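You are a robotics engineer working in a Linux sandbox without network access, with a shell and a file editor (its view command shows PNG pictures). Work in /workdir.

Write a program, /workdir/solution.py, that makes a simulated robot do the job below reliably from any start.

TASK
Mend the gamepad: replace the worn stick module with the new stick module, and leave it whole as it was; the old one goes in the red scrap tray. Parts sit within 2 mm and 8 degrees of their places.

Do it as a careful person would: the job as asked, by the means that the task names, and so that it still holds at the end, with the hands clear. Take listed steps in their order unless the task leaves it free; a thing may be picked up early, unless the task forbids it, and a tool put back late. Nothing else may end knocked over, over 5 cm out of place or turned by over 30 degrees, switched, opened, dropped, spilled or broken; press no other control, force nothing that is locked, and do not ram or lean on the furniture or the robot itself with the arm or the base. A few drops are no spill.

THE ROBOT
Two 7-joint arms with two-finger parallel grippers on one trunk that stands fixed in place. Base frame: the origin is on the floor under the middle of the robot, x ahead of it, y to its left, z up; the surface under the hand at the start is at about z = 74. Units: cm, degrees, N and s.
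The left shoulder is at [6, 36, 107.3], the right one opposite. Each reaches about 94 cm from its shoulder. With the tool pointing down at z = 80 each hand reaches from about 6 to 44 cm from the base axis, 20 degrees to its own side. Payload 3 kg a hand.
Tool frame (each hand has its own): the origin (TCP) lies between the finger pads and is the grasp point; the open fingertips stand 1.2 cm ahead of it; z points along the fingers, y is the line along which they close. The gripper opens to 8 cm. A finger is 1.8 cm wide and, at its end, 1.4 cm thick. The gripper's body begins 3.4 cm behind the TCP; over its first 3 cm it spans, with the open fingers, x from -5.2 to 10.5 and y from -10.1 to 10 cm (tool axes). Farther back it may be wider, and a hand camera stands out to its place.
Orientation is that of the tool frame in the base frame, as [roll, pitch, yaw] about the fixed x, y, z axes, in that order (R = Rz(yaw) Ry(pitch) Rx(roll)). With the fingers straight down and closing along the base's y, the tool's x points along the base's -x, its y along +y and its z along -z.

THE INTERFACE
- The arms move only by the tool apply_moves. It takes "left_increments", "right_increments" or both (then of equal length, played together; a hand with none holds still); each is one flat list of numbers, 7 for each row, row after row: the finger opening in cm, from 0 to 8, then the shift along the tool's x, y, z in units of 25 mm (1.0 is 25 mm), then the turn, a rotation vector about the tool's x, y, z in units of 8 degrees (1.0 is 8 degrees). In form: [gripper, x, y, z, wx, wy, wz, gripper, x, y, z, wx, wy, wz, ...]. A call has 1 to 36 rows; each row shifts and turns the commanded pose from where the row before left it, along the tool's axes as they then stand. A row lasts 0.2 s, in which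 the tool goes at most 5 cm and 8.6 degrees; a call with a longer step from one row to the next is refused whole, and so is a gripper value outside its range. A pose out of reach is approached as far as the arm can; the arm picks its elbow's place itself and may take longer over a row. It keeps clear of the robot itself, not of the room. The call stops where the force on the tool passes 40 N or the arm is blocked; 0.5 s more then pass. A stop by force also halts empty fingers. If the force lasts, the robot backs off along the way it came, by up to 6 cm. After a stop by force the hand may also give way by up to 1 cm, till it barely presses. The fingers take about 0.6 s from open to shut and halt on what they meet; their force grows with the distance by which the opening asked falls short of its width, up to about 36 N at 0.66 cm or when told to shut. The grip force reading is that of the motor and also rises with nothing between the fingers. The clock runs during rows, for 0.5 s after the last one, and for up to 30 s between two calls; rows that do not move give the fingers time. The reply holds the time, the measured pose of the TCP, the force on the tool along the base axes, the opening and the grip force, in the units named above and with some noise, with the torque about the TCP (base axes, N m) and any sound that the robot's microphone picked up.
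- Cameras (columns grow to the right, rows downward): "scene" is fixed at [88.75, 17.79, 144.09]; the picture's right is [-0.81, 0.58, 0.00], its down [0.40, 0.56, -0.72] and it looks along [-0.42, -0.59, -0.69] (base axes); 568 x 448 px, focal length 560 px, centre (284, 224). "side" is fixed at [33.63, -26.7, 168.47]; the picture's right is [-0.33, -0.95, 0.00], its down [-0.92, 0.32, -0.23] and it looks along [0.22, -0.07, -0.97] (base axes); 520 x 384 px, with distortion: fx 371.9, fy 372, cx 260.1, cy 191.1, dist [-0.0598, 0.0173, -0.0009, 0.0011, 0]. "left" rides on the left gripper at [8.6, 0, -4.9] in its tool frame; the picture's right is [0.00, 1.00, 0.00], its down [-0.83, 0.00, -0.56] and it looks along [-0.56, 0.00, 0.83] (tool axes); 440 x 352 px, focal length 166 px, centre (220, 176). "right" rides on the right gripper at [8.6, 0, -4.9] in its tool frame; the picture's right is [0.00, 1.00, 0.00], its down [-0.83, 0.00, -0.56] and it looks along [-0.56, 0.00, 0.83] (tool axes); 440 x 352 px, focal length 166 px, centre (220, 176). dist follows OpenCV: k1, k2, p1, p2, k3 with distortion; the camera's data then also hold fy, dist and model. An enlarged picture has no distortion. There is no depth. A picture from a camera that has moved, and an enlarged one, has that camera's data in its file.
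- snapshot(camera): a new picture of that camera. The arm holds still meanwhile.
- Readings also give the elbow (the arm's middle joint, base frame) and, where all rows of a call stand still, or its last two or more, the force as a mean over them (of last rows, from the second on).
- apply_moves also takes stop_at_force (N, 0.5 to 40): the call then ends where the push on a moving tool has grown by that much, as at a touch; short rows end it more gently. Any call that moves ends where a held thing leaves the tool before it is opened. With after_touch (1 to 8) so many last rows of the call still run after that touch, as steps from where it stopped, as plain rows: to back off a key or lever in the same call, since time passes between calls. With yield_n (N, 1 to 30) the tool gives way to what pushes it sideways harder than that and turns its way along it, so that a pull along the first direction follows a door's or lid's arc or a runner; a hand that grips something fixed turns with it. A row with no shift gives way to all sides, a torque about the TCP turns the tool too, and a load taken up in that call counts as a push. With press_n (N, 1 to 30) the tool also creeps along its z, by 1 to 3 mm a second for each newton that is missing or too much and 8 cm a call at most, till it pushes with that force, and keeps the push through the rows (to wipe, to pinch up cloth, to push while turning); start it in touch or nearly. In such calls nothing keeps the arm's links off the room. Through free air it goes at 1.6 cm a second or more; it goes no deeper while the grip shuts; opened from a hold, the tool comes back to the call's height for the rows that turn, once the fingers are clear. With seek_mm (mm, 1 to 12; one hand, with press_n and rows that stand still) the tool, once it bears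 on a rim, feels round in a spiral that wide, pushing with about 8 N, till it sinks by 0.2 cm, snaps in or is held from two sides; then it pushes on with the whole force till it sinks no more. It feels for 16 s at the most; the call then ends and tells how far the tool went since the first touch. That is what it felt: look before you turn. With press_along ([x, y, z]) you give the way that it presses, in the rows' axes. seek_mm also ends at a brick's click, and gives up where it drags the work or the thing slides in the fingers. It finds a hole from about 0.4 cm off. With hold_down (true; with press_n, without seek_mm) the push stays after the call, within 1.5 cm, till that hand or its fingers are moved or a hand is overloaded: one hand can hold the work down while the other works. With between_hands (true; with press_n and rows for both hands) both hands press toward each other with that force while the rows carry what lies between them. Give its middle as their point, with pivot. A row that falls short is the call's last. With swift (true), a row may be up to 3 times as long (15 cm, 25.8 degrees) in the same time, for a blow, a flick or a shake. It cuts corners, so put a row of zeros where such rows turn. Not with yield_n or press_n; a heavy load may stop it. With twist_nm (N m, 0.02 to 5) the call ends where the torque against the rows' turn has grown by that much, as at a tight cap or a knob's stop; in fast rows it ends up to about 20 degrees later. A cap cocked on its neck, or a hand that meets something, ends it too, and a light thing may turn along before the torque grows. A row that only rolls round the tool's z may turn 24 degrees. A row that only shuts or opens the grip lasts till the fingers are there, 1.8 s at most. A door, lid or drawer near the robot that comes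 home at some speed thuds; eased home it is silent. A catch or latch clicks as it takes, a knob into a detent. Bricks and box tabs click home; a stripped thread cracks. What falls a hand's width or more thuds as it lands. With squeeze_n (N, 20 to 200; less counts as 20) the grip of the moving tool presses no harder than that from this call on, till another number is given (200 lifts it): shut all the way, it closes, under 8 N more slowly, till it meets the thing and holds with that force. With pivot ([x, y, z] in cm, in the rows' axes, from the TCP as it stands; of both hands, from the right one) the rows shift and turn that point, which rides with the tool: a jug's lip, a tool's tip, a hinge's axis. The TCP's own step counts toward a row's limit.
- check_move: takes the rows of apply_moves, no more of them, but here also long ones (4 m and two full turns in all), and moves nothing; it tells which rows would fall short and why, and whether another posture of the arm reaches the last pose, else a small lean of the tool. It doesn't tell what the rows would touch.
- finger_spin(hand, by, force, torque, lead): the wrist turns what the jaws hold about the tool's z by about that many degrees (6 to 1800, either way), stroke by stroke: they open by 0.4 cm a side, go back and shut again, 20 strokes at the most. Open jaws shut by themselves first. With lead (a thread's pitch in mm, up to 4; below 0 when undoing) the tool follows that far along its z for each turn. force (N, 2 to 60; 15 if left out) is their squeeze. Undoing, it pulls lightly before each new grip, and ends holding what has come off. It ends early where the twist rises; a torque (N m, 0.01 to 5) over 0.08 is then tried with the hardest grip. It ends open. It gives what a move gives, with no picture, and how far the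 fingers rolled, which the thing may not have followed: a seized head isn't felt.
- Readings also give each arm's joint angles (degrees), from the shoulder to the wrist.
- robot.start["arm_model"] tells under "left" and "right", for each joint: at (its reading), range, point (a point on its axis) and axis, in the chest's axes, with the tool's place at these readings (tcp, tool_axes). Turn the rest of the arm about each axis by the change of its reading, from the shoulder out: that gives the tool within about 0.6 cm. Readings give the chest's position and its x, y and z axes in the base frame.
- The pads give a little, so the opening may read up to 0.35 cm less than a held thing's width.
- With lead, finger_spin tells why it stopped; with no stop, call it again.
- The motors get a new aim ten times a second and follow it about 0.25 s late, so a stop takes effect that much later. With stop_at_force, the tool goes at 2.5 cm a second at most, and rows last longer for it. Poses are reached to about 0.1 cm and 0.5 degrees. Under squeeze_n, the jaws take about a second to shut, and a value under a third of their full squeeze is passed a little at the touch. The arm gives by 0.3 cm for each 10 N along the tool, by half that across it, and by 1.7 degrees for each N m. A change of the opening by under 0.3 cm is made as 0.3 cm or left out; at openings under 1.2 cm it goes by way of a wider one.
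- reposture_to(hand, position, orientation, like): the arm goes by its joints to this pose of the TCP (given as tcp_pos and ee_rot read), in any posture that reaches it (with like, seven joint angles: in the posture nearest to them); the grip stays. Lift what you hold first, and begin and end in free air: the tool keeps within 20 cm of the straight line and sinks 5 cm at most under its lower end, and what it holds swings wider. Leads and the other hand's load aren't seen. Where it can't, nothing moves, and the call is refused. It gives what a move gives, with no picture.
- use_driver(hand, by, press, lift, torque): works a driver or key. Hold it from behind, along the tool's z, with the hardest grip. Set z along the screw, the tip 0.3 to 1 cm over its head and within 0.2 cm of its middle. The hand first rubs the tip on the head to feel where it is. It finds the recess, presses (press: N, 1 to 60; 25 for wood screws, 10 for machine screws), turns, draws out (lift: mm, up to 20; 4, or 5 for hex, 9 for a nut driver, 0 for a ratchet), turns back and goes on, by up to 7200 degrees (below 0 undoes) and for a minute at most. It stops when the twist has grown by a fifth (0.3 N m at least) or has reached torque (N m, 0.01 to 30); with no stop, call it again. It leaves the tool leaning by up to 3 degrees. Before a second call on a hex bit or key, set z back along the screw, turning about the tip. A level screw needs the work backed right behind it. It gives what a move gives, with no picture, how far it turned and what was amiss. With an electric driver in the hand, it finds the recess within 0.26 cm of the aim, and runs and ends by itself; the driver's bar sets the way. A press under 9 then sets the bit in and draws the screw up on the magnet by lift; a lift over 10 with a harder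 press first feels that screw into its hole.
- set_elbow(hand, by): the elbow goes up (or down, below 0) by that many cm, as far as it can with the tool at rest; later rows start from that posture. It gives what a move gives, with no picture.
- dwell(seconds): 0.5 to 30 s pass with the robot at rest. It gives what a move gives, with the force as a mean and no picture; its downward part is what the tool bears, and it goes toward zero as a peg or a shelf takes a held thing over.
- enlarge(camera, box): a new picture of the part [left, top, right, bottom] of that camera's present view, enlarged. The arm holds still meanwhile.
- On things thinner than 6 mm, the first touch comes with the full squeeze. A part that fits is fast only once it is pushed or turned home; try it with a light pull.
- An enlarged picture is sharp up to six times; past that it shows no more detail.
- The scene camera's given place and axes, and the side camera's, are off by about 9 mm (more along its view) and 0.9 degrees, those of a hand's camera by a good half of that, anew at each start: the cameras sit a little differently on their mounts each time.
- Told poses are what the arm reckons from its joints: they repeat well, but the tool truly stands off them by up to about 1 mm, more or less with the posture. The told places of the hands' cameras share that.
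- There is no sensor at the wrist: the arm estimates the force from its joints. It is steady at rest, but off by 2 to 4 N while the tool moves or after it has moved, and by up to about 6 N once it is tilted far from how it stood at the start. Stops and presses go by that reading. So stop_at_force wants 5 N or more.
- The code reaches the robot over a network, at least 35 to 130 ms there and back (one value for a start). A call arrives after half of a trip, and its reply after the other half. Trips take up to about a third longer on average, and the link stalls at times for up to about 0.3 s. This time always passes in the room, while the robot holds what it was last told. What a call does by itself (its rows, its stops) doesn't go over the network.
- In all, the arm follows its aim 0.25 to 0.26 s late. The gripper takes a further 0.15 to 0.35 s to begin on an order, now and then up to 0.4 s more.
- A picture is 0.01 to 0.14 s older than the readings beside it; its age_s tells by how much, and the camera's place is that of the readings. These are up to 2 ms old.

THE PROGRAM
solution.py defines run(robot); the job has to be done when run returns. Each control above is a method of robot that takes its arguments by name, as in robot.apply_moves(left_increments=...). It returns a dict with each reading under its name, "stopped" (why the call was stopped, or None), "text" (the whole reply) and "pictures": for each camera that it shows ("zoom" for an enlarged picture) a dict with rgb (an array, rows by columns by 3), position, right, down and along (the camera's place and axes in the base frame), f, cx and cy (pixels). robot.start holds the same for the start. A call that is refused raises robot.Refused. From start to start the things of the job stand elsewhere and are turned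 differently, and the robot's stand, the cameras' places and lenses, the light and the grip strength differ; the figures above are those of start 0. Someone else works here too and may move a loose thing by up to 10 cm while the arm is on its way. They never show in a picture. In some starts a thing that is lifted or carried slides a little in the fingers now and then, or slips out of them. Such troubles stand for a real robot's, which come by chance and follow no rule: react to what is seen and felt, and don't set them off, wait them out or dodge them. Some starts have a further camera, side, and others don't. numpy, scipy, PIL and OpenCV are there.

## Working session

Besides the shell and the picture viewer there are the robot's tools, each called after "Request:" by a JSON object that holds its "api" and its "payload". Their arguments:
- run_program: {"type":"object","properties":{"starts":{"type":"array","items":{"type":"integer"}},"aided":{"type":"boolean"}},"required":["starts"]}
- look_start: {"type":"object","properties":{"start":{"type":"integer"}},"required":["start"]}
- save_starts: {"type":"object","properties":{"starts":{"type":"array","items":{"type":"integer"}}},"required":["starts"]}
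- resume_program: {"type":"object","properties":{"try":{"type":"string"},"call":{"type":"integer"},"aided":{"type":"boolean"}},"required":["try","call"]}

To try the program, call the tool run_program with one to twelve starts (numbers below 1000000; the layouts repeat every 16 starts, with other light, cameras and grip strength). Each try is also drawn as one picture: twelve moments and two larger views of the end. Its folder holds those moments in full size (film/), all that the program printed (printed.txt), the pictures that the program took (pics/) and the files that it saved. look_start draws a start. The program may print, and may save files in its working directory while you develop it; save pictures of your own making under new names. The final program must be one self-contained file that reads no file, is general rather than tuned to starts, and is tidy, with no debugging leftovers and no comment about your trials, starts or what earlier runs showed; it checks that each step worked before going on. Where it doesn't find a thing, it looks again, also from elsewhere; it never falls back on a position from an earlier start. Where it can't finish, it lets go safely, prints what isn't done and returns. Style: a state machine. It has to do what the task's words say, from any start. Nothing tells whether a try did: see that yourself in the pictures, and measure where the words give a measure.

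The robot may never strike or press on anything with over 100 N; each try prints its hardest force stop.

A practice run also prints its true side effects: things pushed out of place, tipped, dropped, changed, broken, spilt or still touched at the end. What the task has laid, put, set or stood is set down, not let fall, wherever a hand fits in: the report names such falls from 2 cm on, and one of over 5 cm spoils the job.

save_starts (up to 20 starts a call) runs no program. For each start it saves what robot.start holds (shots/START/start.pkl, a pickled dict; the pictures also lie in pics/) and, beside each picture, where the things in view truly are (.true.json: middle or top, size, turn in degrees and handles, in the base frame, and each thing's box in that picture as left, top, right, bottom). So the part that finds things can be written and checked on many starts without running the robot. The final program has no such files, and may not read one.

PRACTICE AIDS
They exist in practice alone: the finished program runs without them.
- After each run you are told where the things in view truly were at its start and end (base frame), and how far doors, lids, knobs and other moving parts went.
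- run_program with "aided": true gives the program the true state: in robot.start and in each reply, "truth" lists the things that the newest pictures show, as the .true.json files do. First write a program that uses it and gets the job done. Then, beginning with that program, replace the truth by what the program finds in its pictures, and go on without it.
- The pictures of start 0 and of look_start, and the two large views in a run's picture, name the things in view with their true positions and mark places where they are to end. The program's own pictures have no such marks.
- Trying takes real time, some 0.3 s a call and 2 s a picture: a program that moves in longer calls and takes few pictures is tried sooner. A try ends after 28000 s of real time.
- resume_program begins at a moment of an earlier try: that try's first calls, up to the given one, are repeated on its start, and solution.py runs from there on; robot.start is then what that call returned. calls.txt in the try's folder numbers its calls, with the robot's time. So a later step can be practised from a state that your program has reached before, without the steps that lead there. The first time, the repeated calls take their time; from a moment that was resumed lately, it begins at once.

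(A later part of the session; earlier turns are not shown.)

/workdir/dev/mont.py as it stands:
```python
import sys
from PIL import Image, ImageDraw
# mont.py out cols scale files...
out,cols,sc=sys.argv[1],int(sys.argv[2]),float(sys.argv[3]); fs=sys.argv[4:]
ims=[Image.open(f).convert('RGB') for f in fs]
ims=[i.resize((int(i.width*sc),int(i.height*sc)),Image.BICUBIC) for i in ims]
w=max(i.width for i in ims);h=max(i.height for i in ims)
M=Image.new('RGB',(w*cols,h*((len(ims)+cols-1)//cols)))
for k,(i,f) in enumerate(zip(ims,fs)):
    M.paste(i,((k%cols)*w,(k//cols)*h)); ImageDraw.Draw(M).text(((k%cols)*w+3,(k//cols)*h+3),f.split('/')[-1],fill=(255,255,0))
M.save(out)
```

Request:
{"api": "run_program", "payload": {"starts": [1,2,3,4,5,6], "aided": true}}

```text
start 1: the program ran to its end; ended at 659 s after 392 calls; force stops 0; side effects: none; picture: runs/038_start1/film.png
truly, at the start (base frame, cm): gamepad shell middle [57.9, -29.5, 75.9], turned -93.0 degrees; stick module middle [74.2, -14.2, 76.0], turned -85.0 degrees; faceplate middle [59.9, -29.6, 76.8], turned -93.0 degrees; thumb cap middle [59.1, -27.7, 78.1], turned -93.0 degrees; thumb cap middle [58.9, -31.4, 78.1], turned -93.0 degrees; direction disc middle [60.8, -24.8, 77.7], turned -93.0 degrees; red scrap tray top [55.0, -9.5, 74.4], turned 90.0 degrees; blue lead middle [46.2, 5.0, 74.3]; blue plug middle [57.4, 2.6, 74.6], turned -90.0 degrees; blue plug middle [57.4, 7.4, 74.6], turned -90.0 degrees; orange lead middle [46.2, 16.0, 74.3]; orange plug middle [57.4, 13.6, 74.5], turned -90.0 degrees; red scrap tray middle [55.0, -9.5, 75.0], turned -90.0 degrees; orange plug middle [57.4, 18.4, 74.5], turned -90.0 degrees; green plug middle [57.7, 24.6, 74.6], turned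 -90.0 degrees; green lead middle [46.2, 27.0, 74.3]
truly, at the end (base frame, cm): gamepad shell middle [57.4, -29.0, 75.9], turned -92.0 degrees; stick module middle [58.5, -27.1, 76.8], turned -93.0 degrees; faceplate middle [59.4, -29.1, 76.8], turned -92.0 degrees; thumb cap middle [58.5, -27.1, 78.1], turned -92.0 degrees; thumb cap middle [58.4, -30.9, 78.1], turned -92.0 degrees; direction disc middle [60.1, -24.3, 77.7], turned -92.0 degrees; worn stick module middle [54.9, -9.3, 75.8], turned -123.0 degrees; red scrap tray top [55.0, -9.5, 74.4], turned 90.0 degrees; red scrap tray middle [55.0, -9.5, 75.0], turned -90.0 degrees; pink parts holder middle [74.2, -14.2, 74.5], turned -86.0 degrees; blue plug middle [57.4, 2.6, 74.6], turned -90.0 degrees; green lead middle [46.2, 27.0, 74.3]; blue plug middle [57.4, 7.4, 74.6], turned -90.0 degrees; lens brush middle [47.0, 49.0, 78.4], turned -90.0 degrees; orange lead middle [46.2, 16.0, 74.3]; blue lead middle [46.2, 5.0, 74.3]
end; elbow gap 13; cpu 36

start 2: the program ran to its end; ended at 710 s after 445 calls; force stops 0; side effects: none; picture: runs/038_start2/film.png
truly, at the start (base frame, cm): gamepad shell middle [60.4, -31.9, 75.9], turned -108.0 degrees; stick module middle [64.2, -17.3, 76.0], turned -109.0 degrees; faceplate middle [62.3, -32.5, 76.8], turned -108.0 degrees; thumb cap middle [62.1, -30.4, 78.1], turned -108.0 degrees; thumb cap middle [60.8, -34.0, 78.1], turned -108.0 degrees; direction disc middle [64.4, -28.1, 77.7], turned -108.0 degrees; red scrap tray top [52.0, -13.0, 74.4], turned 16.0 degrees; blue plug middle [52.4, 2.6, 74.6], turned -90.0 degrees; red scrap tray middle [52.0, -13.0, 75.0], turned -164.0 degrees; blue plug middle [52.4, 7.4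, 74.6], turned -90.0 degrees; pink parts holder middle [64.2, -17.3, 74.5], turned -109.0 degrees; blue lead middle [41.2, 5.0, 74.3]; orange plug middle [52.4, 13.6, 74.5], turned -90.0 degrees; orange plug middle [52.4, 18.4, 74.5], turned -90.0 degrees; orange lead middle [41.2, 16.0, 74.3]; wiring chart middle [84.4, 21.5, 92.8], turned -90.0 degrees
truly, at the end (base frame, cm): gamepad shell middle [60.1, -31.7, 75.9], turned -108.0 degrees; stick module middle [61.7, -30.3, 76.8], turned -107.0 degrees; faceplate middle [62.0, -32.3, 76.8], turned -108.0 degrees; thumb cap middle [61.7, -30.3, 78.1], turned -108.0 degrees; thumb cap middle [60.6, -33.9, 78.1], turned -108.0 degrees; direction disc middle [64.1, -28.0, 77.7], turned -109.0 degrees; worn stick module middle [51.9, -12.9, 75.8], turned -93.0 degrees; red scrap tray top [52.0, -13.0, 74.4], turned 16.0 degrees; red scrap tray middle [52.0, -13.0, 75.0], turned -164.0 degrees; pink parts holder middle [64.2, -17.3, 74.5], turned -109.0 degrees; green lead middle [41.2, 27.0, 74.3]; blue plug middle [52.4, 2.6, 74.6], turned -90.0 degrees; orange lead middle [41.2, 16.0, 74.3]; blue plug middle [52.4, 7.4, 74.6], turned -90.0 degrees; blue lead middle [41.2, 5.0, 74.3]; green plug middle [52.7, 29.4, 74.6], turned -90.0 degrees
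#275 take_up: the right hand was stopped: stopped in row 6 (right hand): the arm was blocked (forearm on something outside); the commanded pose is now the measured o
#276 HARD hardest press of base, trunk or arm so far: 47 N
#276 recover: the right hand was stopped: stopped in row 4 (right hand): the arm was blocked (forearm on something outside); the commanded pose is now the measured o
end; elbow gap 9; cpu 41

start 3: the program ran to its end; ended at 778 s after 458 calls; force stops 0; side effects: none; picture: runs/038_start3/film.png
truly, at the start (base frame, cm): gamepad shell middle [67.4, -40.4, 75.9], turned -100.0 degrees; stick module middle [71.1, -18.0, 76.0], turned -96.0 degrees; faceplate middle [69.4, -40.7, 76.8], turned -100.0 degrees; thumb cap middle [68.8, -38.7, 78.1], turned -100.0 degrees; thumb cap middle [68.2, -42.4, 78.1], turned -100.0 degrees; direction disc middle [70.8, -36.1, 77.7], turned -100.0 degrees; red scrap tray top [59.5, -19.1, 74.4], turned -149.0 degrees; blue lead middle [51.2, 0.0, 74.3]; blue plug middle [62.4, -2.4, 74.6], turned -90.0 degrees; blue plug middle [62.4, 2.4, 74.6], turned -90.0 degrees; orange lead middle [51.2, 11.0, 74.3]; red scrap tray middle [59.5, -19.1, 75.0], turned 31.0 degrees; orange plug middle [62.4, 8.6, 74.5], turned -90.0 degrees; orange plug middle [62.4, 13.4, 74.5], turned -90.0 degrees; pink parts holder middle [71.1, -18.0, 74.5], turned -96.0 degrees; green lead middle [51.2, 22.0, 74.3]
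truly, at the end (base frame, cm): gamepad shell middle [67.2, -40.5, 75.9], turned -99.0 degrees; stick module middle [68.6, -38.8, 76.8], turned -99.0 degrees; faceplate middle [69.1, -40.9, 76.8], turned -100.0 degrees; thumb cap middle [68.6, -38.8, 78.1], turned -99.0 degrees; thumb cap middle [68.0, -42.6, 78.1], turned -100.0 degrees; direction disc middle [70.5, -36.2, 77.7], turned -99.0 degrees; worn stick module middle [59.5, -18.9, 75.8], turned -91.0 degrees; red scrap tray top [59.5, -19.0, 74.4], turned -149.0 degrees; red scrap tray middle [59.5, -19.0, 75.0], turned 31.0 degrees; pink parts holder middle [71.1, -18.0, 74.5], turned -96.0 degrees; blue plug middle [62.4, -2.4, 74.6], turned -90.0 degrees; gamepad leaflet middle [87.5, -35.8, 87.3], turned -91.0 degrees; blue plug middle [62.4, 2.4, 74.6], turned -90.0 degrees; blue lead middle [51.2, 0.0, 74.3]; green lead middle [51.2, 22.0, 74.3]; orange plug middle [62.4, 8.6, 74.5], turned -90.0 degrees
end; elbow gap 19; cpu 41

start 4: the program ran to its end; ended at 646 s after 394 calls; force stops 0; side effects: none; picture: runs/038_start4/film.png
truly, at the start (base frame, cm): gamepad shell middle [49.1, -36.5, 75.9], turned -90.0 degrees; stick module middle [55.1, -14.4, 76.0], turned -103.0 degrees; faceplate middle [51.1, -36.5, 76.8], turned -90.0 degrees; thumb cap middle [50.2, -34.6, 78.1], turned -90.0 degrees; thumb cap middle [50.2, -38.4, 78.1], turned -90.0 degrees; direction disc middle [51.7, -31.7, 77.7], turned -90.0 degrees; red scrap tray top [45.0, -9.5, 74.4], turned 90.0 degrees; blue plug middle [47.4, 2.6, 74.6], turned -90.0 degrees; red scrap tray middle [45.0, -9.5, 75.0], turned -90.0 degrees; blue plug middle [47.4, 7.4, 74.6], turned -90.0 degrees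; pink parts holder middle [55.1, -14.4, 74.5], turned -103.0 degrees; blue lead middle [36.2, 5.0, 74.3]; orange plug middle [47.4, 13.6, 74.5], turned -90.0 degrees; orange plug middle [47.4, 18.4, 74.5], turned -90.0 degrees; orange lead middle [36.2, 16.0, 74.3]; green plug middle [47.7, 24.6, 74.6], turned -90.0 degrees
truly, at the end (base frame, cm): gamepad shell middle [49.1, -36.1, 75.9], turned -92.0 degrees; stick module middle [50.3, -34.2, 76.8], turned -91.0 degrees; faceplate middle [51.1, -36.2, 76.8], turned -92.0 degrees; thumb cap middle [50.3, -34.2, 78.1], turned -92.0 degrees; thumb cap middle [50.2, -38.0, 78.1], turned -92.0 degrees; direction disc middle [51.9, -31.4, 77.7], turned -92.0 degrees; worn stick module middle [45.0, -9.3, 75.8], turned -121.0 degrees; red scrap tray top [45.0, -9.5, 74.4], turned 90.0 degrees; red scrap tray middle [45.0, -9.5, 75.0], turned -90.0 degrees; pink parts holder middle [55.1, -14.4, 74.5], turned -103.0 degrees; green lead middle [36.2, 27.0, 74.3]; blue plug middle [47.4, 2.6, 74.6], turned -90.0 degrees; orange lead middle [36.2, 16.0, 74.3]; green plug middle [47.7, 29.4, 74.6], turned -90.0 degrees; green plug middle [47.7, 24.6, 74.6], turned -90.0 degrees; blue plug middle [47.4, 7.4, 74.6], turned -90.0 degrees
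end; elbow gap 12; cpu 36

start 5: the program ran to its end; ended at 721 s after 431 calls; force stops 0; side effects: none; picture: runs/038_start5/film.png
truly, at the start (base frame, cm): gamepad shell middle [68.8, -41.3, 75.9], turned -117.0 degrees; stick module middle [77.6, -25.7, 76.0], turned -71.0 degrees; faceplate middle [70.6, -42.3, 76.8], turned -117.0 degrees; thumb cap middle [70.6, -40.1, 78.1], turned -117.0 degrees; thumb cap middle [68.9, -43.5, 78.1], turned -117.0 degrees; direction disc middle [73.3, -38.2, 77.7], turned -117.0 degrees; red scrap tray top [56.0, -24.2, 74.4], turned 54.0 degrees; blue lead middle [51.2, 0.0, 74.3]; blue plug middle [62.4, -2.4, 74.6], turned -90.0 degrees; blue plug middle [62.4, 2.4, 74.6], turned -90.0 degrees; orange lead middle [51.2, 11.0, 74.3]; orange plug middle [62.4, 8.6, 74.5], turned -90.0 degrees; red scrap tray middle [56.0, -24.2, 75.0], turned -126.0 degrees; orange plug middle [62.4, 13.4, 74.5], turned -90.0 degrees; green lead middle [51.2, 22.0, 74.3]; green plug middle [62.7, 19.6, 74.6], turned -90.0 degrees
truly, at the end (base frame, cm): gamepad shell middle [68.7, -41.7, 75.9], turned -118.0 degrees; stick module middle [70.5, -40.6, 76.8], turned -118.0 degrees; faceplate middle [70.4, -42.7, 76.8], turned -118.0 degrees; thumb cap middle [70.5, -40.6, 78.1], turned -118.0 degrees; thumb cap middle [68.7, -43.9, 78.1], turned -118.0 degrees; direction disc middle [73.2, -38.7, 77.7], turned -118.0 degrees; worn stick module middle [55.8, -24.0, 75.8], turned -106.0 degrees; red scrap tray top [56.0, -24.2, 74.4], turned 54.0 degrees; red scrap tray middle [56.0, -24.2, 75.0], turned -126.0 degrees; pink parts holder middle [77.7, -25.7, 74.5], turned -71.0 degrees; blue plug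 middle [62.4, -2.4, 74.6], turned -90.0 degrees; blue plug middle [62.4, 2.4, 74.6], turned -90.0 degrees; lens brush middle [52.0, 44.0, 78.4], turned -90.0 degrees; blue lead middle [51.2, 0.0, 74.3]; green lead middle [51.2, 22.0, 74.3]; gamepad leaflet middle [95.2, -33.9, 87.3], turned -98.0 degrees
end; elbow gap 19; cpu 40

start 6: the program ran to its end; ended at 130 s after 79 calls; force stops 0; side effects: gp thumb right is still touched; picture: runs/038_start6/film.png
truly, at the start (base frame, cm): gamepad shell middle [50.8, -35.6, 75.9], turned -84.0 degrees; stick module middle [47.8, -9.2, 76.0], turned -75.0 degrees; faceplate middle [52.8, -35.4, 76.8], turned -84.0 degrees; thumb cap middle [51.7, -33.6, 78.1], turned -84.0 degrees; thumb cap middle [52.1, -37.3, 78.1], turned -84.0 degrees; direction disc middle [52.9, -30.5, 77.7], turned -84.0 degrees; red scrap tray top [53.4, -19.7, 74.4], turned -55.0 degrees; pink parts holder middle [47.8, -9.2, 74.5], turned -75.0 degrees; wiring chart middle [79.4, 21.5, 92.8], turned -90.0 degrees; blue plug middle [47.4, 2.6, 74.6], turned -90.0 degrees; gamepad leaflet middle [80.4, -24.6, 87.3], turned -83.0 degrees; red scrap tray middle [53.4, -19.7, 75.0], turned 125.0 degrees; blue plug middle [47.4, 7.4, 74.6], turned -90.0 degrees; orange plug middle [47.4, 13.6, 74.5], turned -90.0 degrees; orange plug middle [47.4, 18.4, 74.5], turned -90.0 degrees; blue lead middle [36.2, 5.0, 74.3]
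truly, at the end (base frame, cm): gamepad shell middle [61.3, -35.7, 75.9], turned -83.0 degrees; stick module middle [47.8, -9.2, 76.0], turned -75.0 degrees; faceplate middle [63.2, -35.4, 76.9], turned -83.0 degrees; thumb cap middle [62.1, -33.6, 78.1], turned -83.0 degrees; thumb cap middle [62.6, -37.4, 78.1], turned -84.0 degrees; direction disc middle [63.3, -30.6, 77.7], turned -83.0 degrees; red scrap tray top [53.4, -19.7, 74.4], turned -55.0 degrees; red scrap tray middle [53.4, -19.7, 75.0], turned 125.0 degrees; gamepad leaflet middle [80.4, -24.6, 87.3], turned -83.0 degrees; pink parts holder middle [47.8, -9.2, 74.5], turned -75.0 degrees; green lead middle [36.2, 27.0, 74.3]; orange lead middle [36.2, 16.0, 74.3]; green plug middle [47.7, 29.4, 74.6], turned -90.0 degrees; green plug middle [47.7, 24.6, 74.6], turned -90.0 degrees; orange plug middle [47.4, 18.4, 74.5], turned -90.0 degrees; orange plug middle [47.4, 13.6, 74.5], turned -90.0 degrees
#58 park: the right hand was stopped: stopped in row 7 (right hand): the force on the tool changed by as much as was asked; the commanded pose now lies on the row's
#61 park: the right hand was stopped: stopped in row 8 (right hand): the force on the tool changed by as much as was asked; the commanded pose now lies on the row's
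#64 park: the right hand was stopped: stopped in row 8 (right hand): the force on the tool changed by as much as was asked; the commanded pose now lies on the row's
#67 park: the right hand was stopped: stopped in row 7 (right hand): the force on the tool changed by as much as was asked; the commanded pose now lies on the row's
#70 park: the right hand was stopped: stopped in row 7 (right hand): the force on the tool changed by as much as was asked; the commanded pose now lies on the row's
#73 park: the right hand was stopped: stopped in row 8 (right hand): the force on the tool changed by as much as was asked; the commanded pose now lies on the row's
#76 park: the right hand was stopped: stopped in row 7 (right hand): the force on the tool changed by as much as was asked; the commanded pose now lies on the row's
#79 park: the right hand was stopped: stopped in row 7 (right hand): the force on the tool changed by as much as was asked; the commanded pose now lies on the row's
#79 not done: the worn module is not in the tray
#79 not done: the new module is not on the pad
#79 not done: the right cap is not on the pad
end; elbow gap 15; cpu 19
```

```bash
cd /workdir; sed -n 1,32p runs/038_start6/log.txt | cut -c1-200; echo; grep -n -B16 -A12 "HARD" runs/038_start2/log.txt | cut -c1-220; cd runs/038_start6; python ../../dev/mont.py /workdir/dev/v.png 3 0.45 f007* f008* f009*
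```

```text
> survey  #3 t6 elb 99
> feel_table  #10 t13 elb 99
   #15 r [38.02, -27.42, 75.23] [-179.9, 0.0, 179.9] F [-0.4, 1.2, 3.1] w 0.0 E [ 23 -32 135]  {} stopped in row 12 (right hand): TOUCH
> calibrate  #16 t30 elb 15
   f1 fit gamepad (52.45 -35.16 74.03 y-83.6 t0.0) d [0.17 0.1  0.  ] [0.  0.  0.4] gamep 0.96 direc 0.89 left  1.00 right 1.00 facep 1.00 all 0.98 T[ 0.3 -0.2] y-84.0 t0 [ 0.01  0.05 -0.36 -0.37 -0.0
   f2 fit gamepad (52.77 -35.39 74.03 y-83.6 t0.0) d [0.26 0.29 0.  ] [ 0.  0. -0.] gamep 0.95 direc 0.93 left  1.00 right 1.00 facep 1.00 all 0.98 T[0. 0.] y-84.0 t0 [-0.2   0.26 -0.2  -0.46 -0.1  -0
   f3 fit gamepad (52.77 -35.39 74.03 y-83.8 t0.0) d [-0.  0.  0.] [ 0.   0.  -0.1] gamep 0.95 direc 0.94 left  1.00 right 0.99 facep 1.00 all 0.98 T[0. 0.] y-84.0 t0 [-0.4   0.3  -0.18 -0.39  0.14  0
   f4 fit gamepad (52.77 -35.38 74.03 y-83.7 t0.0) d [-0.  0.  0.] [0.  0.  0.1] gamep 0.95 direc 0.95 left  1.00 right 0.99 facep 1.00 all 0.98 T[0. 0.] y-84.0 t0 [-0.43  0.3  -0.19 -0.4   0.22  0.23
   f5 fit gamepad (52.77 -35.38 74.03 y-83.8 t0.0) d [-0.   -0.01  0.  ] [ 0.   0.  -0.1] gamep 0.96 direc 0.97 left  1.00 right 0.99 facep 1.00 all 0.99 T[ 0. -0.] y-84.0 t0 [-0.42  0.33 -0.19 -0.35 
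   f6 fit gamepad (52.78 -35.38 74.03 y-83.7 t0.0) d [0.   0.01 0.  ] [0. 0. 0.] gamep 0.95 direc 0.97 left  1.00 right 1.00 facep 1.00 all 0.99 T[0. 0.] y-84.0 t0 [-0.44  0.3  -0.2  -0.4   0.22  0.26
> choose  #35 t58 elb 15
> take_off right cap #39 t68 elb 15
   f7 fit gamepad (52.78 -35.38 74.03 y-83.7 t0.0) d [-0.  0.  0.] [0. 0. 0.] gamep 0.68 direc 1.00 left  1.00 right 0.98 facep 1.00 all 0.94 T[0. 0.] y-84.0 t0 
   #52 r [52.05, -37.36, 79.01] [-179.9, -0.2, -83.7] F [-0.3, 1.0, 1.1] w 1.74 E [ 24 -36 134]  {} heard: pop
   #53 r [52.0, -37.39, 79.28] [-179.9, -0.2, -83.7] F [0.1, 0.2, -2.4] w 1.74 E [ 24 -36 134]  {} heard: snap
> park right cap #55 t93 elb 15
   f8 HAND right cap (52.07 -37.43 79.03 y-83.7 t0.2) d [ 0.06 -0.04  0.  ] [-0.1 -0.2 -0. ] right 0.96 all 0.96 T[0. 0. 0.] y-84.0 t0 
   #58 r [62.56, -37.35, 79.04] [-180.0, 0.2, -83.7] F [1.4, -0.2, -1.5] w 1.74 E [ 29 -36 130]  {} stopped in row 7 (right hand): TOUCH
park: the right hand was stopped: stopped in row 7 (right hand): the force on the tool changed by as much as was asked; the commanded pose now lies on the row's line, as far along as the tool got
> recover right cap #58 t97 elb 15
> park right cap #59 t99 elb 15
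   f9 HAND right cap (62.55 -37.44 79.23 y-83.7 t0.2) d [ 0.01 -0.01  0.  ] [-0. -0. -0.] right 0.65 all 0.65 T[0. 0. 0.] y-84.0 t0 
   f10 HAND right cap (62.58 -37.64 79.45 y-83.7 t1.4) d [0.21 0.   0.22] [0.  1.2 0. ] right 0.57 all 0.57 T[ 0.   0.3 -0.2] y-84.0 t0 
   f11 HAND right cap (62.56 -37.51 79.30 y-83.7 t0.2) d [ 0.08 -0.01  0.57] [-0.  -0.1 -0. ] right 0.66 all 0.66 T[ 0.   0.1 -0. ] y-84.0 t0 
   f12 HAND right cap (62.57 -37.54 79.33 y-83.7 t0.8) d [-0.4 -0.   0.3] [-0.   0.7  0. ] right 0.66 all 0.66 T[ 0.   0.1 -0.1] y-84.0 t0 
   f13 HAND right cap (62.56 -37.50 79.29 y-83.7 t0.2) d [ 0.57 -0.01  0.26] [-0.  -0.2 -0. ] right 0.65 all 0.65 T[ 0.   0.1 -0. ] y-84.0 t0 
   #61 r [62.58, -37.33, 79.05] [-179.6, 0.0, -83.7] F [1.1, 0.8, 0.3] w 1.74 E [ 29 -36 130]  {} stopped in row 8 (right hand): TOUCH
park: the right hand was stopped: stopped in row 8 (right hand): the force on the tool changed by as much as was asked; the commanded pose now lies on the row's line, as far along as the tool got
> recover right cap #61 t102 elb 15
> park right cap #62 t104 elb 15
   f14 HAND right cap (62.54 -37.44 79.28 y-83.7 t0.2) d [ 0. -0.  0.] [-0.  0.  0.] right 0.67 all 0.67 T[ 0.1  0.  -0. ] y-84.0 t0 
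   f15 HAND right cap (62.57 -37.64 79.50 y-83.7 t1.1) d [0.21 0.01 0.22] [0.1 1.1 0. ] right 0.59 all 0.59 T[ 0.   0.3 -0.3] y-84.0 t0 

61-> scrap worn module #222 t383 elb 14
62-   f27 fit scrap tray (51.93 -12.84 74.04 y-162.2 t0.0) d [-0.2   0.24  0.  ] [ 0.   0.  -0.2] scrap 0.80 all 0.80 T[ 0.1 -0.2] y-164.0 t0 
63-> choose worn module #231 t396 elb 14
64-> take_up new module #237 t406 elb 14
65-   f28 fit holder (64.12 -17.20 74.04 y-108.0 t0.0) d [0.49 0.23 0.  ] [ 0.  0. -6.] holde 1.00 new m 0.83 all 0.91 T[ 0.1 -0.1] y-109.0 t0 
66-> fit new module #250 t426 elb 14
67-   f29 fit gamepad (54.52 -34.17 74.04 y-91.3 t0.0) d [ 0.02 -0.09  0.  ] [0.  0.  0.2] gamep 0.99 old m 0.94 all 0.98 T[0.1 0. ] y-93.0 t0 
68-   f30 HAND new module (53.67 -32.16 77.05 y-91.5 t0.4) d [-0.04 -0.04 -0.  ] [-0.   0.3  0.2] new m 1.00 all 1.00 T[ 0.1 -0.  -0. ] y-92.0 t0 
69-   #264 r [53.75, -32.21, 78.37] [179.8, -0.1, -91.3] F [0.2, 1.8, 0.5] w 1.87 E [ 26 -35 133]  {} stopped in row 6 (right hand): TOUCH
70-   #265 r [53.83, -32.02, 77.66] [179.6, -0.3, -91.3] F [-0.7, 2.0, 0.4] w 1.87 E [ 26 -35 133]  {'press_n': 8.0, 'seek_mm': 3.0} the right tool went since the first touch: [0.09, 0.23, -0.45] | heard: snap | stopped 
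71-   f31 fit gamepad (54.58 -34.00 74.04 y-91.0 t0.0) d [-0.16  0.06  0.  ] [0.  0.  0.2] gamep 0.99 old m 0.93 new m 0.61 all 0.91 T[ 0.1 -0. ] y-92.0 t0 
72-> choose new module #268 t456 elb 14
73-> take_up faceplate #273 t464 elb 14
74-   #275 r [39.55, -23.83, 107.91] [-179.6, -0.5, -91.4] F [-0.1, 0.7, 0.4] w 7.09 E [ -3 -44 138]  {} the right forearm leant on something, up to 25 N | stopped in row 6 (right hand): the arm was blocked (forearm on s
75-take_up: the right hand was stopped: stopped in row 6 (right hand): the arm was blocked (forearm on something outside); the commanded pose is now the measured one
76-> recover faceplate #275 t470 elb 9
77:HARD hardest press of base, trunk or arm so far: 47 N
78-   #276 r [39.64, -23.73, 111.3] [-179.8, -0.9, -91.2] F [-0.3, 1.0, -0.1] w 7.09 E [ -4 -43 138]  {} the right forearm leant on something, up to 48 N | stopped in row 4 (right hand): the arm was blocked (forearm on s
79-recover: the right hand was stopped: stopped in row 4 (right hand): the arm was blocked (forearm on something outside); the commanded pose is now the measured one
80-> recover faceplate #276 t472 elb 9
81-> choose faceplate #277 t474 elb 9
82-> take_up faceplate #281 t479 elb 9
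83-   f32 fit faceplate (39.42 -23.74 74.04 y-91.8 t0.0) d [-0.   -0.04  0.  ] [0. 0. 0.] facep 0.98 all 0.98 T[0.1 0. ] y-93.0 t0 
84-> fit faceplate #294 t499 elb 9
85-   f33 fit gamepad (54.71 -34.04 74.04 y-91.0 t0.0) d [0.04 0.13 0.  ] [0. 0. 0.] gamep 1.00 old m 1.00 new m 1.00 all 1.00 T[-0.  0.] y-92.0 t0 
86-   f34 HAND faceplate (54.69 -34.09 79.05 y-90.5 t0.3) d [ 0.02 -0.04 -0.  ] [-0.2 -0.4  0.2] facep 0.88 all 0.88 T[ 0.1 -0.   0. ] y-92.0 t0 
87-   #306 r [54.71, -34.54, 78.72] [-179.4, 0.8, -90.8] F [-0.7, 1.1, 0.4] w 5.36 E [ 26 -33 133]  {} stopped in row 14 (right hand): TOUCH
88-   #307 r [54.66, -34.5, 77.68] [-179.4, -3.4, -92.2] F [-0.9, 2.0, 2.7] w 5.36 E [ 26 -31 132]  {'press_n': 8.0, 'seek_mm': 3.0} the right tool went since the first touch: [-0.1, 0.02, -0.83] | stopped in row 3 (righ
89-   #308 r [54.71, -34.48, 77.66] [-179.4, -3.4, -92.3] F [-5.2, 1.8, 16.3] w 5.36 E [ 26 -31 132]  {'press_n': 18.0} 
```

View /workdir/runs/038_start6/film.png

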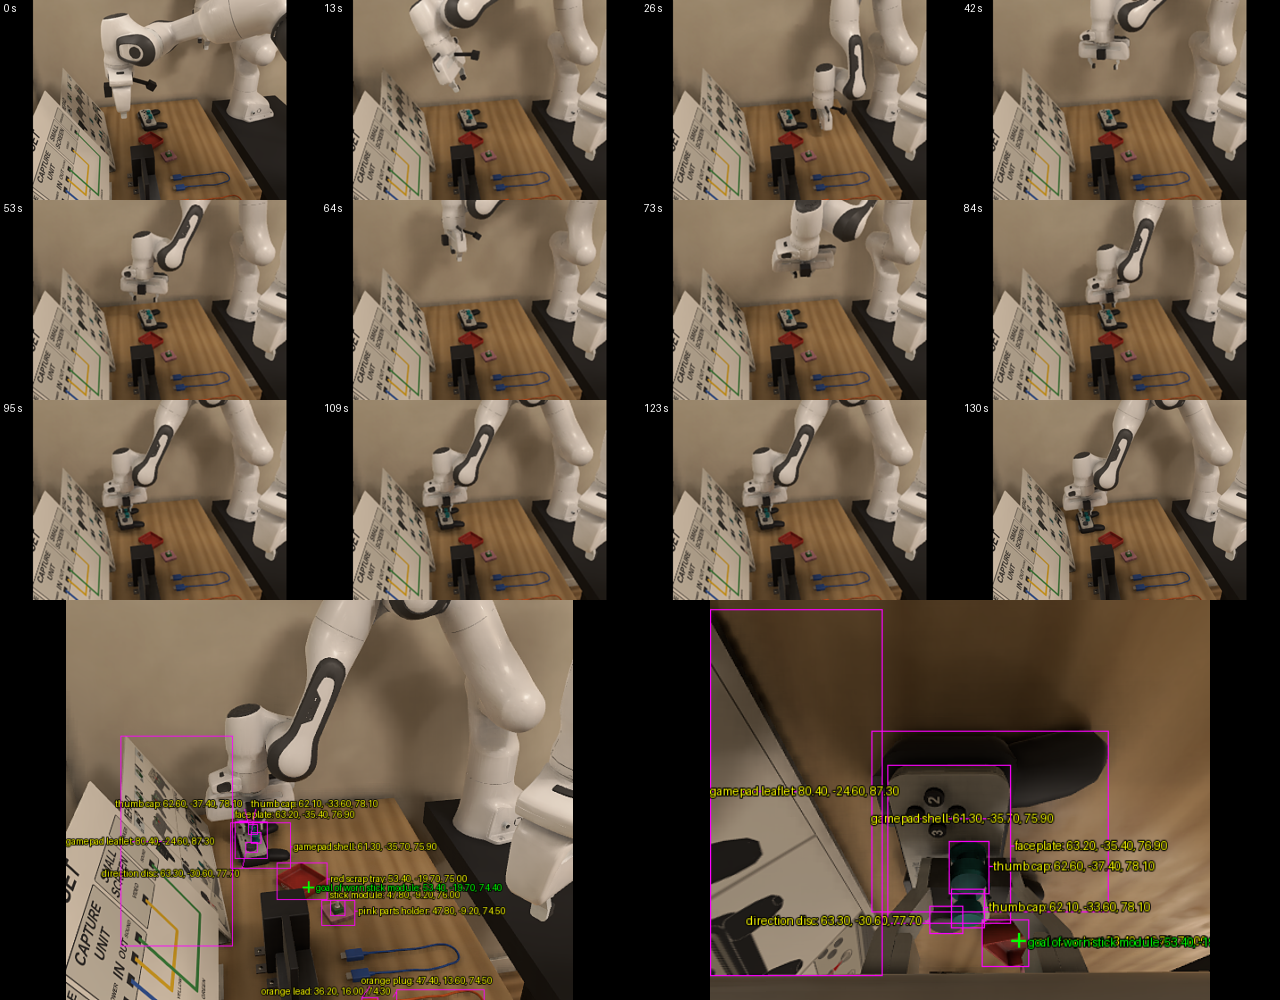

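```bash
cd /workdir; for s in 1 2 3 4 5; do echo == $s; grep -A7 "^> fit" runs/038_start$s/log.txt | grep -E "^> fit|HAND|^   #" | sed -e 's/E \[[^]]*\]//' -e 's/stopped in row [0-9]* (right hand)//' -e 's/the right tool went since the first touch/went/' -e "s/'press_n': //" -e "s/'seek_mm'/seek/" | cut -c1-165; done | head -120; grep -h "heard" runs/038*/log.txt | sed 's/.*heard/heard/' | cut -c1-30 | sort | uniq -c
```

```text
== 1
> fit new module #241 t432 elb 16
   f31 HAND new module (59.08 -27.62 76.98 y-92.5 t0.3) d [ 0.03 -0.02 -0.  ] [-0.   0.3  0. ] new m 0.99 all 0.99 T[-0.1 -0.1 -0.1] y-92.0 t0 
   #253 r [59.06, -27.51, 78.2] [-179.6, -0.4, -92.7] F [0.5, 0.6, 3.0] w 1.89   {} : TOUCH
   #254 r [58.67, -27.11, 77.69] [-179.8, -0.3, -92.6] F [0.2, -1.1, 2.3] w 1.89   {8.0, seek: 3.0} went: [-0.39, 0.41, -0.48] | heard: snap | : it sank and bears ag
> fit faceplate #276 t487 elb 13
   f35 HAND faceplate (59.51 -29.10 78.98 y-91.8 t0.6) d [ 0.03  0.02 -0.01] [-0.1 -0.6 -0. ] facep 0.87 all 0.87 T[-0.1 -0.1 -0. ] y-92.0 t0 
   f36 HAND faceplate (59.52 -29.04 78.91 y-91.7 t0.2) d [-0.02  0.03 -0.08] [ 0.1 -0.2  0.1] facep 0.89 all 0.89 T[-0.1 -0.2  0.1] y-92.0 t0 
   f37 HAND faceplate (59.52 -29.04 78.90 y-91.7 t0.2) d [-0.02  0.03  0.41] [ 0.1 -0.2  0.1] facep 0.89 all 0.89 T[-0.1 -0.2  0.1] y-92.0 t0 
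   f38 HAND faceplate (59.52 -29.04 78.91 y-91.7 t0.2) d [-0.52  0.03  0.12] [ 0.1 -0.2  0.1] facep 0.89 all 0.89 T[-0.1 -0.2  0.1] y-92.0 t0 
   f39 HAND faceplate (59.52 -29.04 78.91 y-91.7 t0.2) d [0.48 0.03 0.11] [ 0.1 -0.2  0.1] facep 0.89 all 0.89 T[-0.1 -0.2  0.1] y-92.0 t0 
   #284 r [59.46, -29.53, 77.73] [180.0, 0.7, -92.2] F [0.6, 0.2, 2.0] w 5.36   {} : TOUCH
> fit direction disc #306 t538 elb 13
   f43 HAND direction disc (60.38 -24.35 78.60 y-92.4 t0.4) d [0.04 0.03 0.  ] [ 0.1 -0.4 -0. ] direc 1.00 all 1.00 T[-0.1 -0.1 -0. ] y-92.0 t0 
   #318 r [60.24, -24.22, 78.61] [-179.9, 0.0, -92.4] F [-6.9, -0.6, 18.2] w 2.31   {18.0} heard: snap
> fit left cap #339 t584 elb 13
   f47 HAND left cap (58.71 -27.03 79.01 y-92.4 t0.1) d [0.03 0.03 0.  ] [ 0.1 -0.   0. ] left  1.00 all 1.00 T[-0.1 -0.1  0. ] y-92.0 t0 
   #351 r [58.64, -27.03, 79.02] [179.8, -0.2, -92.5] F [-6.0, -1.7, 17.9] w 1.76   {18.0} heard: snap
> fit right cap #372 t632 elb 13
   f51 HAND right cap (58.56 -30.93 79.05 y-92.2 t0.4) d [0.05 0.08 0.  ] [ 0.2 -0.2 -0. ] right 1.00 all 1.00 T[-0.1 -0.1 -0. ] y-92.0 t0 
   #384 r [58.5, -30.75, 78.99] [-179.6, 0.2, -92.5] F [-5.0, -1.3, 17.8] w 1.76   {18.0} heard: snap
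== 2
> fit new module #250 t426 elb 14
   f30 HAND new module (53.67 -32.16 77.05 y-91.5 t0.4) d [-0.04 -0.04 -0.  ] [-0.   0.3  0.2] new m 1.00 all 1.00 T[ 0.1 -0.  -0. ] y-92.0 t0 
   #264 r [53.75, -32.21, 78.37] [179.8, -0.1, -91.3] F [0.2, 1.8, 0.5] w 1.87   {} : TOUCH
   #265 r [53.83, -32.02, 77.66] [179.6, -0.3, -91.3] F [-0.7, 2.0, 0.4] w 1.87   {8.0, seek: 3.0} went: [0.09, 0.23, -0.45] | heard: snap | : it sank and bears agai
> fit faceplate #294 t499 elb 9
   f34 HAND faceplate (54.69 -34.09 79.05 y-90.5 t0.3) d [ 0.02 -0.04 -0.  ] [-0.2 -0.4  0.2] facep 0.88 all 0.88 T[ 0.1 -0.   0. ] y-92.0 t0 
   #306 r [54.71, -34.54, 78.72] [-179.4, 0.8, -90.8] F [-0.7, 1.1, 0.4] w 5.36   {} : TOUCH
   #307 r [54.66, -34.5, 77.68] [-179.4, -3.4, -92.2] F [-0.9, 2.0, 2.7] w 5.36   {8.0, seek: 3.0} went: [-0.1, 0.02, -0.83] | : it sank and bears again, or is held 
   #308 r [54.71, -34.48, 77.66] [-179.4, -3.4, -92.3] F [-5.2, 1.8, 16.3] w 5.36   {18.0} 
   #309 r [54.67, -34.5, 77.59] [-179.4, -3.4, -92.3] F [-10.1, 1.4, 31.9] w 5.35   {30.0} heard: snap
> fit direction disc #333 t556 elb 9
   f38 HAND direction disc (55.30 -29.28 78.74 y-91.3 t1.0) d [-0.1  -0.01 -0.  ] [-0.  1.  0.] direc 1.00 all 1.00 T[ 0.1 -0.1  0. ] y-93.0 t0 
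   #345 r [55.5, -29.29, 78.61] [-179.6, -1.1, -91.6] F [-5.0, 0.6, 19.7] w 2.3   {18.0} heard: snap
> fit left cap #368 t602 elb 9
   f42 HAND left cap (53.82 -32.22 79.02 y-91.0 t0.4) d [ 0.02 -0.03  0.  ] [-0.1  0.2  0. ] left  1.00 all 1.00 T[ 0.1  0.  -0.1] y-92.0 t0 
   #377 r [53.86, -32.14, 79.22] [-179.8, -0.1, -91.4] F [-0.5, 0.8, 1.6] w 1.75   {} : TOUCH
   #378 r [53.83, -32.13, 79.11] [-179.7, -0.1, -91.4] F [-6.9, 0.0, 18.8] w 1.75   {18.0} heard: snap
> fit right cap #400 t648 elb 9
   f46 HAND right cap (53.60 -36.03 78.95 y-91.2 t0.2) d [-0.03 -0.08 -0.  ] [-0.2 -0.  -0. ] right 1.00 all 1.00 T[0.1 0.  0. ] y-93.0 t1 
   #411 r [53.69, -35.95, 79.2] [-179.8, -0.3, -91.3] F [-0.8, 1.1, 0.3] w 1.75   {} : TOUCH
   #412 r [53.67, -35.95, 79.06] [-179.7, -0.3, -91.3] F [-7.0, 0.6, 17.7] w 1.75   {18.0} heard: snap
== 3
> fit new module #279 t490 elb 20
   f33 HAND new module (59.32 -34.28 77.05 y-91.4 t0.1) d [-0.01 -0.04 -0.  ] [-0.1  0.1 -0.1] new m 1.00 all 1.00 T[-0. -0. -0.] y-91.0 t0 
   #288 r [59.25, -34.27, 78.4] [180.0, 0.0, -90.5] F [-0.6, -0.5, 0.5] w 1.88   {} : TOUCH
   #289 r [59.12, -33.9, 77.6] [179.9, -0.2, -90.6] F [-2.4, 1.4, 1.1] w 1.88   {8.0, seek: 3.0} went: [-0.13, 0.34, -0.53] | heard: snap | : it sank and bears again
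> fit faceplate #308 t540 elb 20
   f37 HAND faceplate (59.82 -35.93 79.10 y-91.3 t0.5) d [-0.02 -0.04 -0.  ] [-0.1 -0.4 -0.2] facep 0.90 all 0.90 T[ 0.1  0.  -0. ] y-91.0 t0 
   #320 r [60.01, -36.38, 78.89] [-179.3, 0.4, -90.8] F [-1.6, 0.0, 2.3] w 5.35   {} : TOUCH
   #321 r [60.08, -36.72, 77.65] [-179.3, 0.1, -90.5] F [2.4, 2.9, 6.9] w 5.35   {8.0, seek: 3.0} went: [0.07, -0.34, -0.01]
   #322 r [60.11, -36.71, 77.63] [-179.2, 0.1, -90.9] F [-0.3, 2.5, 17.8] w 5.35   {18.0} 
   #323 r [60.08, -36.72, 77.51] [-179.4, 0.1, -90.9] F [-10.0, 4.3, 33.8] w 5.35   {30.0} heard: snap
> fit direction disc #346 t612 elb 19
   f41 HAND direction disc (60.66 -31.59 78.72 y-91.1 t0.8) d [-0.03 -0.03  0.  ] [-0.   0.8 -0. ] direc 0.99 all 0.99 T[ 0. -0.  0.] y-91.0 t0 
   #358 r [60.66, -31.47, 78.49] [179.9, -0.9, -90.6] F [-9.1, -2.2, 19.5] w 2.3   {18.0} heard: snap
> fit left cap #378 t658 elb 19
   f45 HAND left cap (59.18 -34.27 79.08 y-91.0 t0.7) d [-0.07  0.02  0.  ] [ 0.1  0.7 -0. ] left  1.00 all 1.00 T[ 0. -0. -0.] y-91.0 t0 
   #389 r [59.17, -34.48, 79.79] [179.7, -1.0, -90.6] F [-1.0, 0.9, 3.8] w 1.75   {} : TOUCH
   #390 r [59.12, -34.49, 79.0] [179.9, -0.7, -90.6] F [1.8, -2.0, 2.2] w 1.75   {8.0, seek: 3.0} went: [-0.03, 0.01, -0.08] | heard: snap | : it sank and bears agai
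> fit right cap #412 t706 elb 19
   f49 HAND right cap (58.95 -38.17 79.11 y-90.4 t0.2) d [-0.06 -0.09  0.  ] [-0.2  0.3  0. ] right 1.00 all 1.00 T[-0. -0.  0.] y-90.0 t0 
   #423 r [59.12, -38.23, 79.16] [-179.8, -0.1, -90.7] F [-1.9, -1.9, 1.0] w 1.75   {} : TOUCH
   #424 r [59.12, -38.25, 79.02] [-179.7, 0.0, -90.7] F [-8.9, -2.0, 18.3] w 1.75   {18.0} heard: snap
== 4
> fit new module #233 t408 elb 12
   f28 HAND new module (50.17 -34.39 77.02 y-89.8 t0.3) d [-0.    0.01 -0.  ] [-0.   0.4 -0.1] new m 1.00 all 1.00 T[ 0.  -0.2 -0. ] y-90.0 t0 
   #247 r [50.16, -34.46, 78.45] [179.9, 0.0, -90.9] F [-0.8, -0.6, 0.4] w 1.86   {} : TOUCH
   #248 r [50.12, -33.97, 77.65] [-180.0, -0.3, -90.8] F [-0.8, 1.2, -0.1] w 1.86   {8.0, seek: 3.0} went: [-0.03, 0.46, -0.59] | heard: snap | : it sank and bears a
> fit faceplate #271 t469 elb 12
   f32 HAND faceplate (50.97 -35.96 78.97 y-92.0 t0.5) d [ 0.03 -0.01 -0.  ] [-0.1 -0.2 -0.2] facep 0.94 all 0.94 T[-0.1 -0.   0. ] y-92.0 t0 
   #284 r [51.03, -36.43, 77.74] [-180.0, 0.0, -91.9] F [-6.2, 0.0, 17.5] w 5.36   {18.0} 
   #285 r [50.97, -36.47, 77.63] [-180.0, -0.1, -91.9] F [-11.4, -0.7, 31.5] w 5.36   {30.0} heard: snap
> fit direction disc #306 t522 elb 12
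   f36 HAND direction disc (51.95 -31.21 78.64 y-91.9 t0.7) d [-0.01  0.06 -0.  ] [ 0.1  0.9 -0. ] direc 1.00 all 1.00 T[ 0.1 -0.1  0. ] y-92.0 t0 
   #317 r [51.87, -31.25, 78.69] [179.9, -0.8, -91.9] F [0.2, 0.0, 0.6] w 2.32   {} : TOUCH
   #318 r [51.87, -31.21, 78.57] [-180.0, -0.7, -91.9] F [-7.0, 0.0, 20.3] w 2.32   {18.0} heard: snap
> fit left cap #341 t570 elb 12
   f40 HAND left cap (50.29 -34.21 79.00 y-92.1 t0.5) d [0.01 0.04 0.  ] [ 0.1  0.3 -0. ] left  1.00 all 1.00 T[ 0.  -0.1  0.1] y-92.0 t1 
   #351 r [50.29, -34.08, 79.02] [179.8, 0.0, -92.5] F [-5.8, 1.1, 17.3] w 1.75   {18.0} heard: snap
> fit right cap #373 t617 elb 12
   f44 HAND right cap (50.20 -38.00 78.97 y-92.1 t0.3) d [ 0.04  0.04 -0.  ] [ 0.1 -0.2  0. ] right 1.00 all 1.00 T[ 0.  0. -0.] y-92.0 t1 
   #385 r [50.2, -37.92, 79.02] [-179.8, 0.4, -92.1] F [-5.7, 1.1, 17.0] w 1.75   {18.0} heard: snap
== 5
> fit new module #249 t441 elb 19
   f30 HAND new module (52.11 -38.54 77.00 y-106.3 t0.5) d [-0.05  0.04 -0.  ] [-0.   0.3 -0.4] new m 0.99 all 0.99 T[-0.  -0.2  0. ] y-106.0 t1 
   #261 r [52.09, -38.65, 78.15] [-179.7, -0.4, -106.2] F [-0.1, -1.6, 2.0] w 1.88   {} : TOUCH
   #262 r [52.07, -38.59, 77.54] [-179.5, -0.3, -106.0] F [1.0, 0.7, -0.4] w 1.88   {8.0, seek: 3.0} went: [0.0, 0.08, -0.58] | heard: snap | : it sank and bears aga
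> fit faceplate #282 t500 elb 19
   f34 HAND faceplate (52.38 -40.70 78.96 y-107.4 t0.5) d [ 0.03  0.04 -0.  ] [-0.1 -0.4 -0. ] facep 0.90 all 0.90 T[ 0.  -0.1  0. ] y-107.0 t0 
   #289 r [52.24, -41.07, 77.77] [179.5, 0.0, -106.9] F [1.7, -0.1, 1.2] w 5.37   {} : TOUCH
   #290 r [52.25, -41.08, 77.72] [179.7, 0.1, -107.0] F [-2.4, 0.3, 17.6] w 5.37   {18.0} 
   #291 r [52.23, -41.07, 77.63] [179.5, 0.2, -107.1] F [-9.3, -0.2, 30.8] w 5.37   {30.0} heard: snap
> fit direction disc #313 t551 elb 19
   f38 HAND direction disc (54.43 -36.28 78.54 y-106.8 t0.5) d [-0.02  0.05  0.  ] [0.1 0.6 0. ] direc 1.00 all 1.00 T[-0.  -0.1  0. ] y-106.0 t0 
   #325 r [54.28, -36.15, 78.68] [-179.8, -0.3, -107.5] F [-5.2, -0.7, 18.0] w 2.29   {18.0} heard: snap
> fit left cap #349 t602 elb 19
   f42 HAND left cap (52.10 -38.44 79.09 y-107.2 t0.8) d [-0.05  0.03  0.  ] [0.1 0.7 0. ] left  0.99 all 0.99 T[-0.  -0.1  0.1] y-106.0 t0 
   #360 r [52.03, -38.54, 79.1] [-179.9, -0.6, -107.3] F [0.7, -0.7, 2.6] w 1.74   {} : TOUCH
   #361 r [52.04, -38.55, 78.99] [-179.8, -0.5, -107.3] F [-3.8, -0.9, 16.9] w 1.74   {18.0} heard: snap
> fit right cap #385 t654 elb 19
   f46 HAND right cap (50.98 -42.15 79.03 y-107.2 t0.5) d [ 0.01  0.08 -0.  ] [ 0.1 -0.  -0. ] right 1.00 all 1.00 T[ 0.  -0.2  0. ] y-106.0 t0 
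   #396 r [50.93, -42.27, 79.15] [179.9, 0.0, -107.5] F [1.1, -1.5, -0.4] w 1.74   {} : TOUCH
   #397 r [50.93, -42.29, 79.03] [180.0, 0.0, -107.5] F [-4.1, -0.9, 16.3] w 1.74   {18.0} heard: snap
     26 heard: pop
     20 heard: snap
      6 heard: snap | stopped in row 3
```

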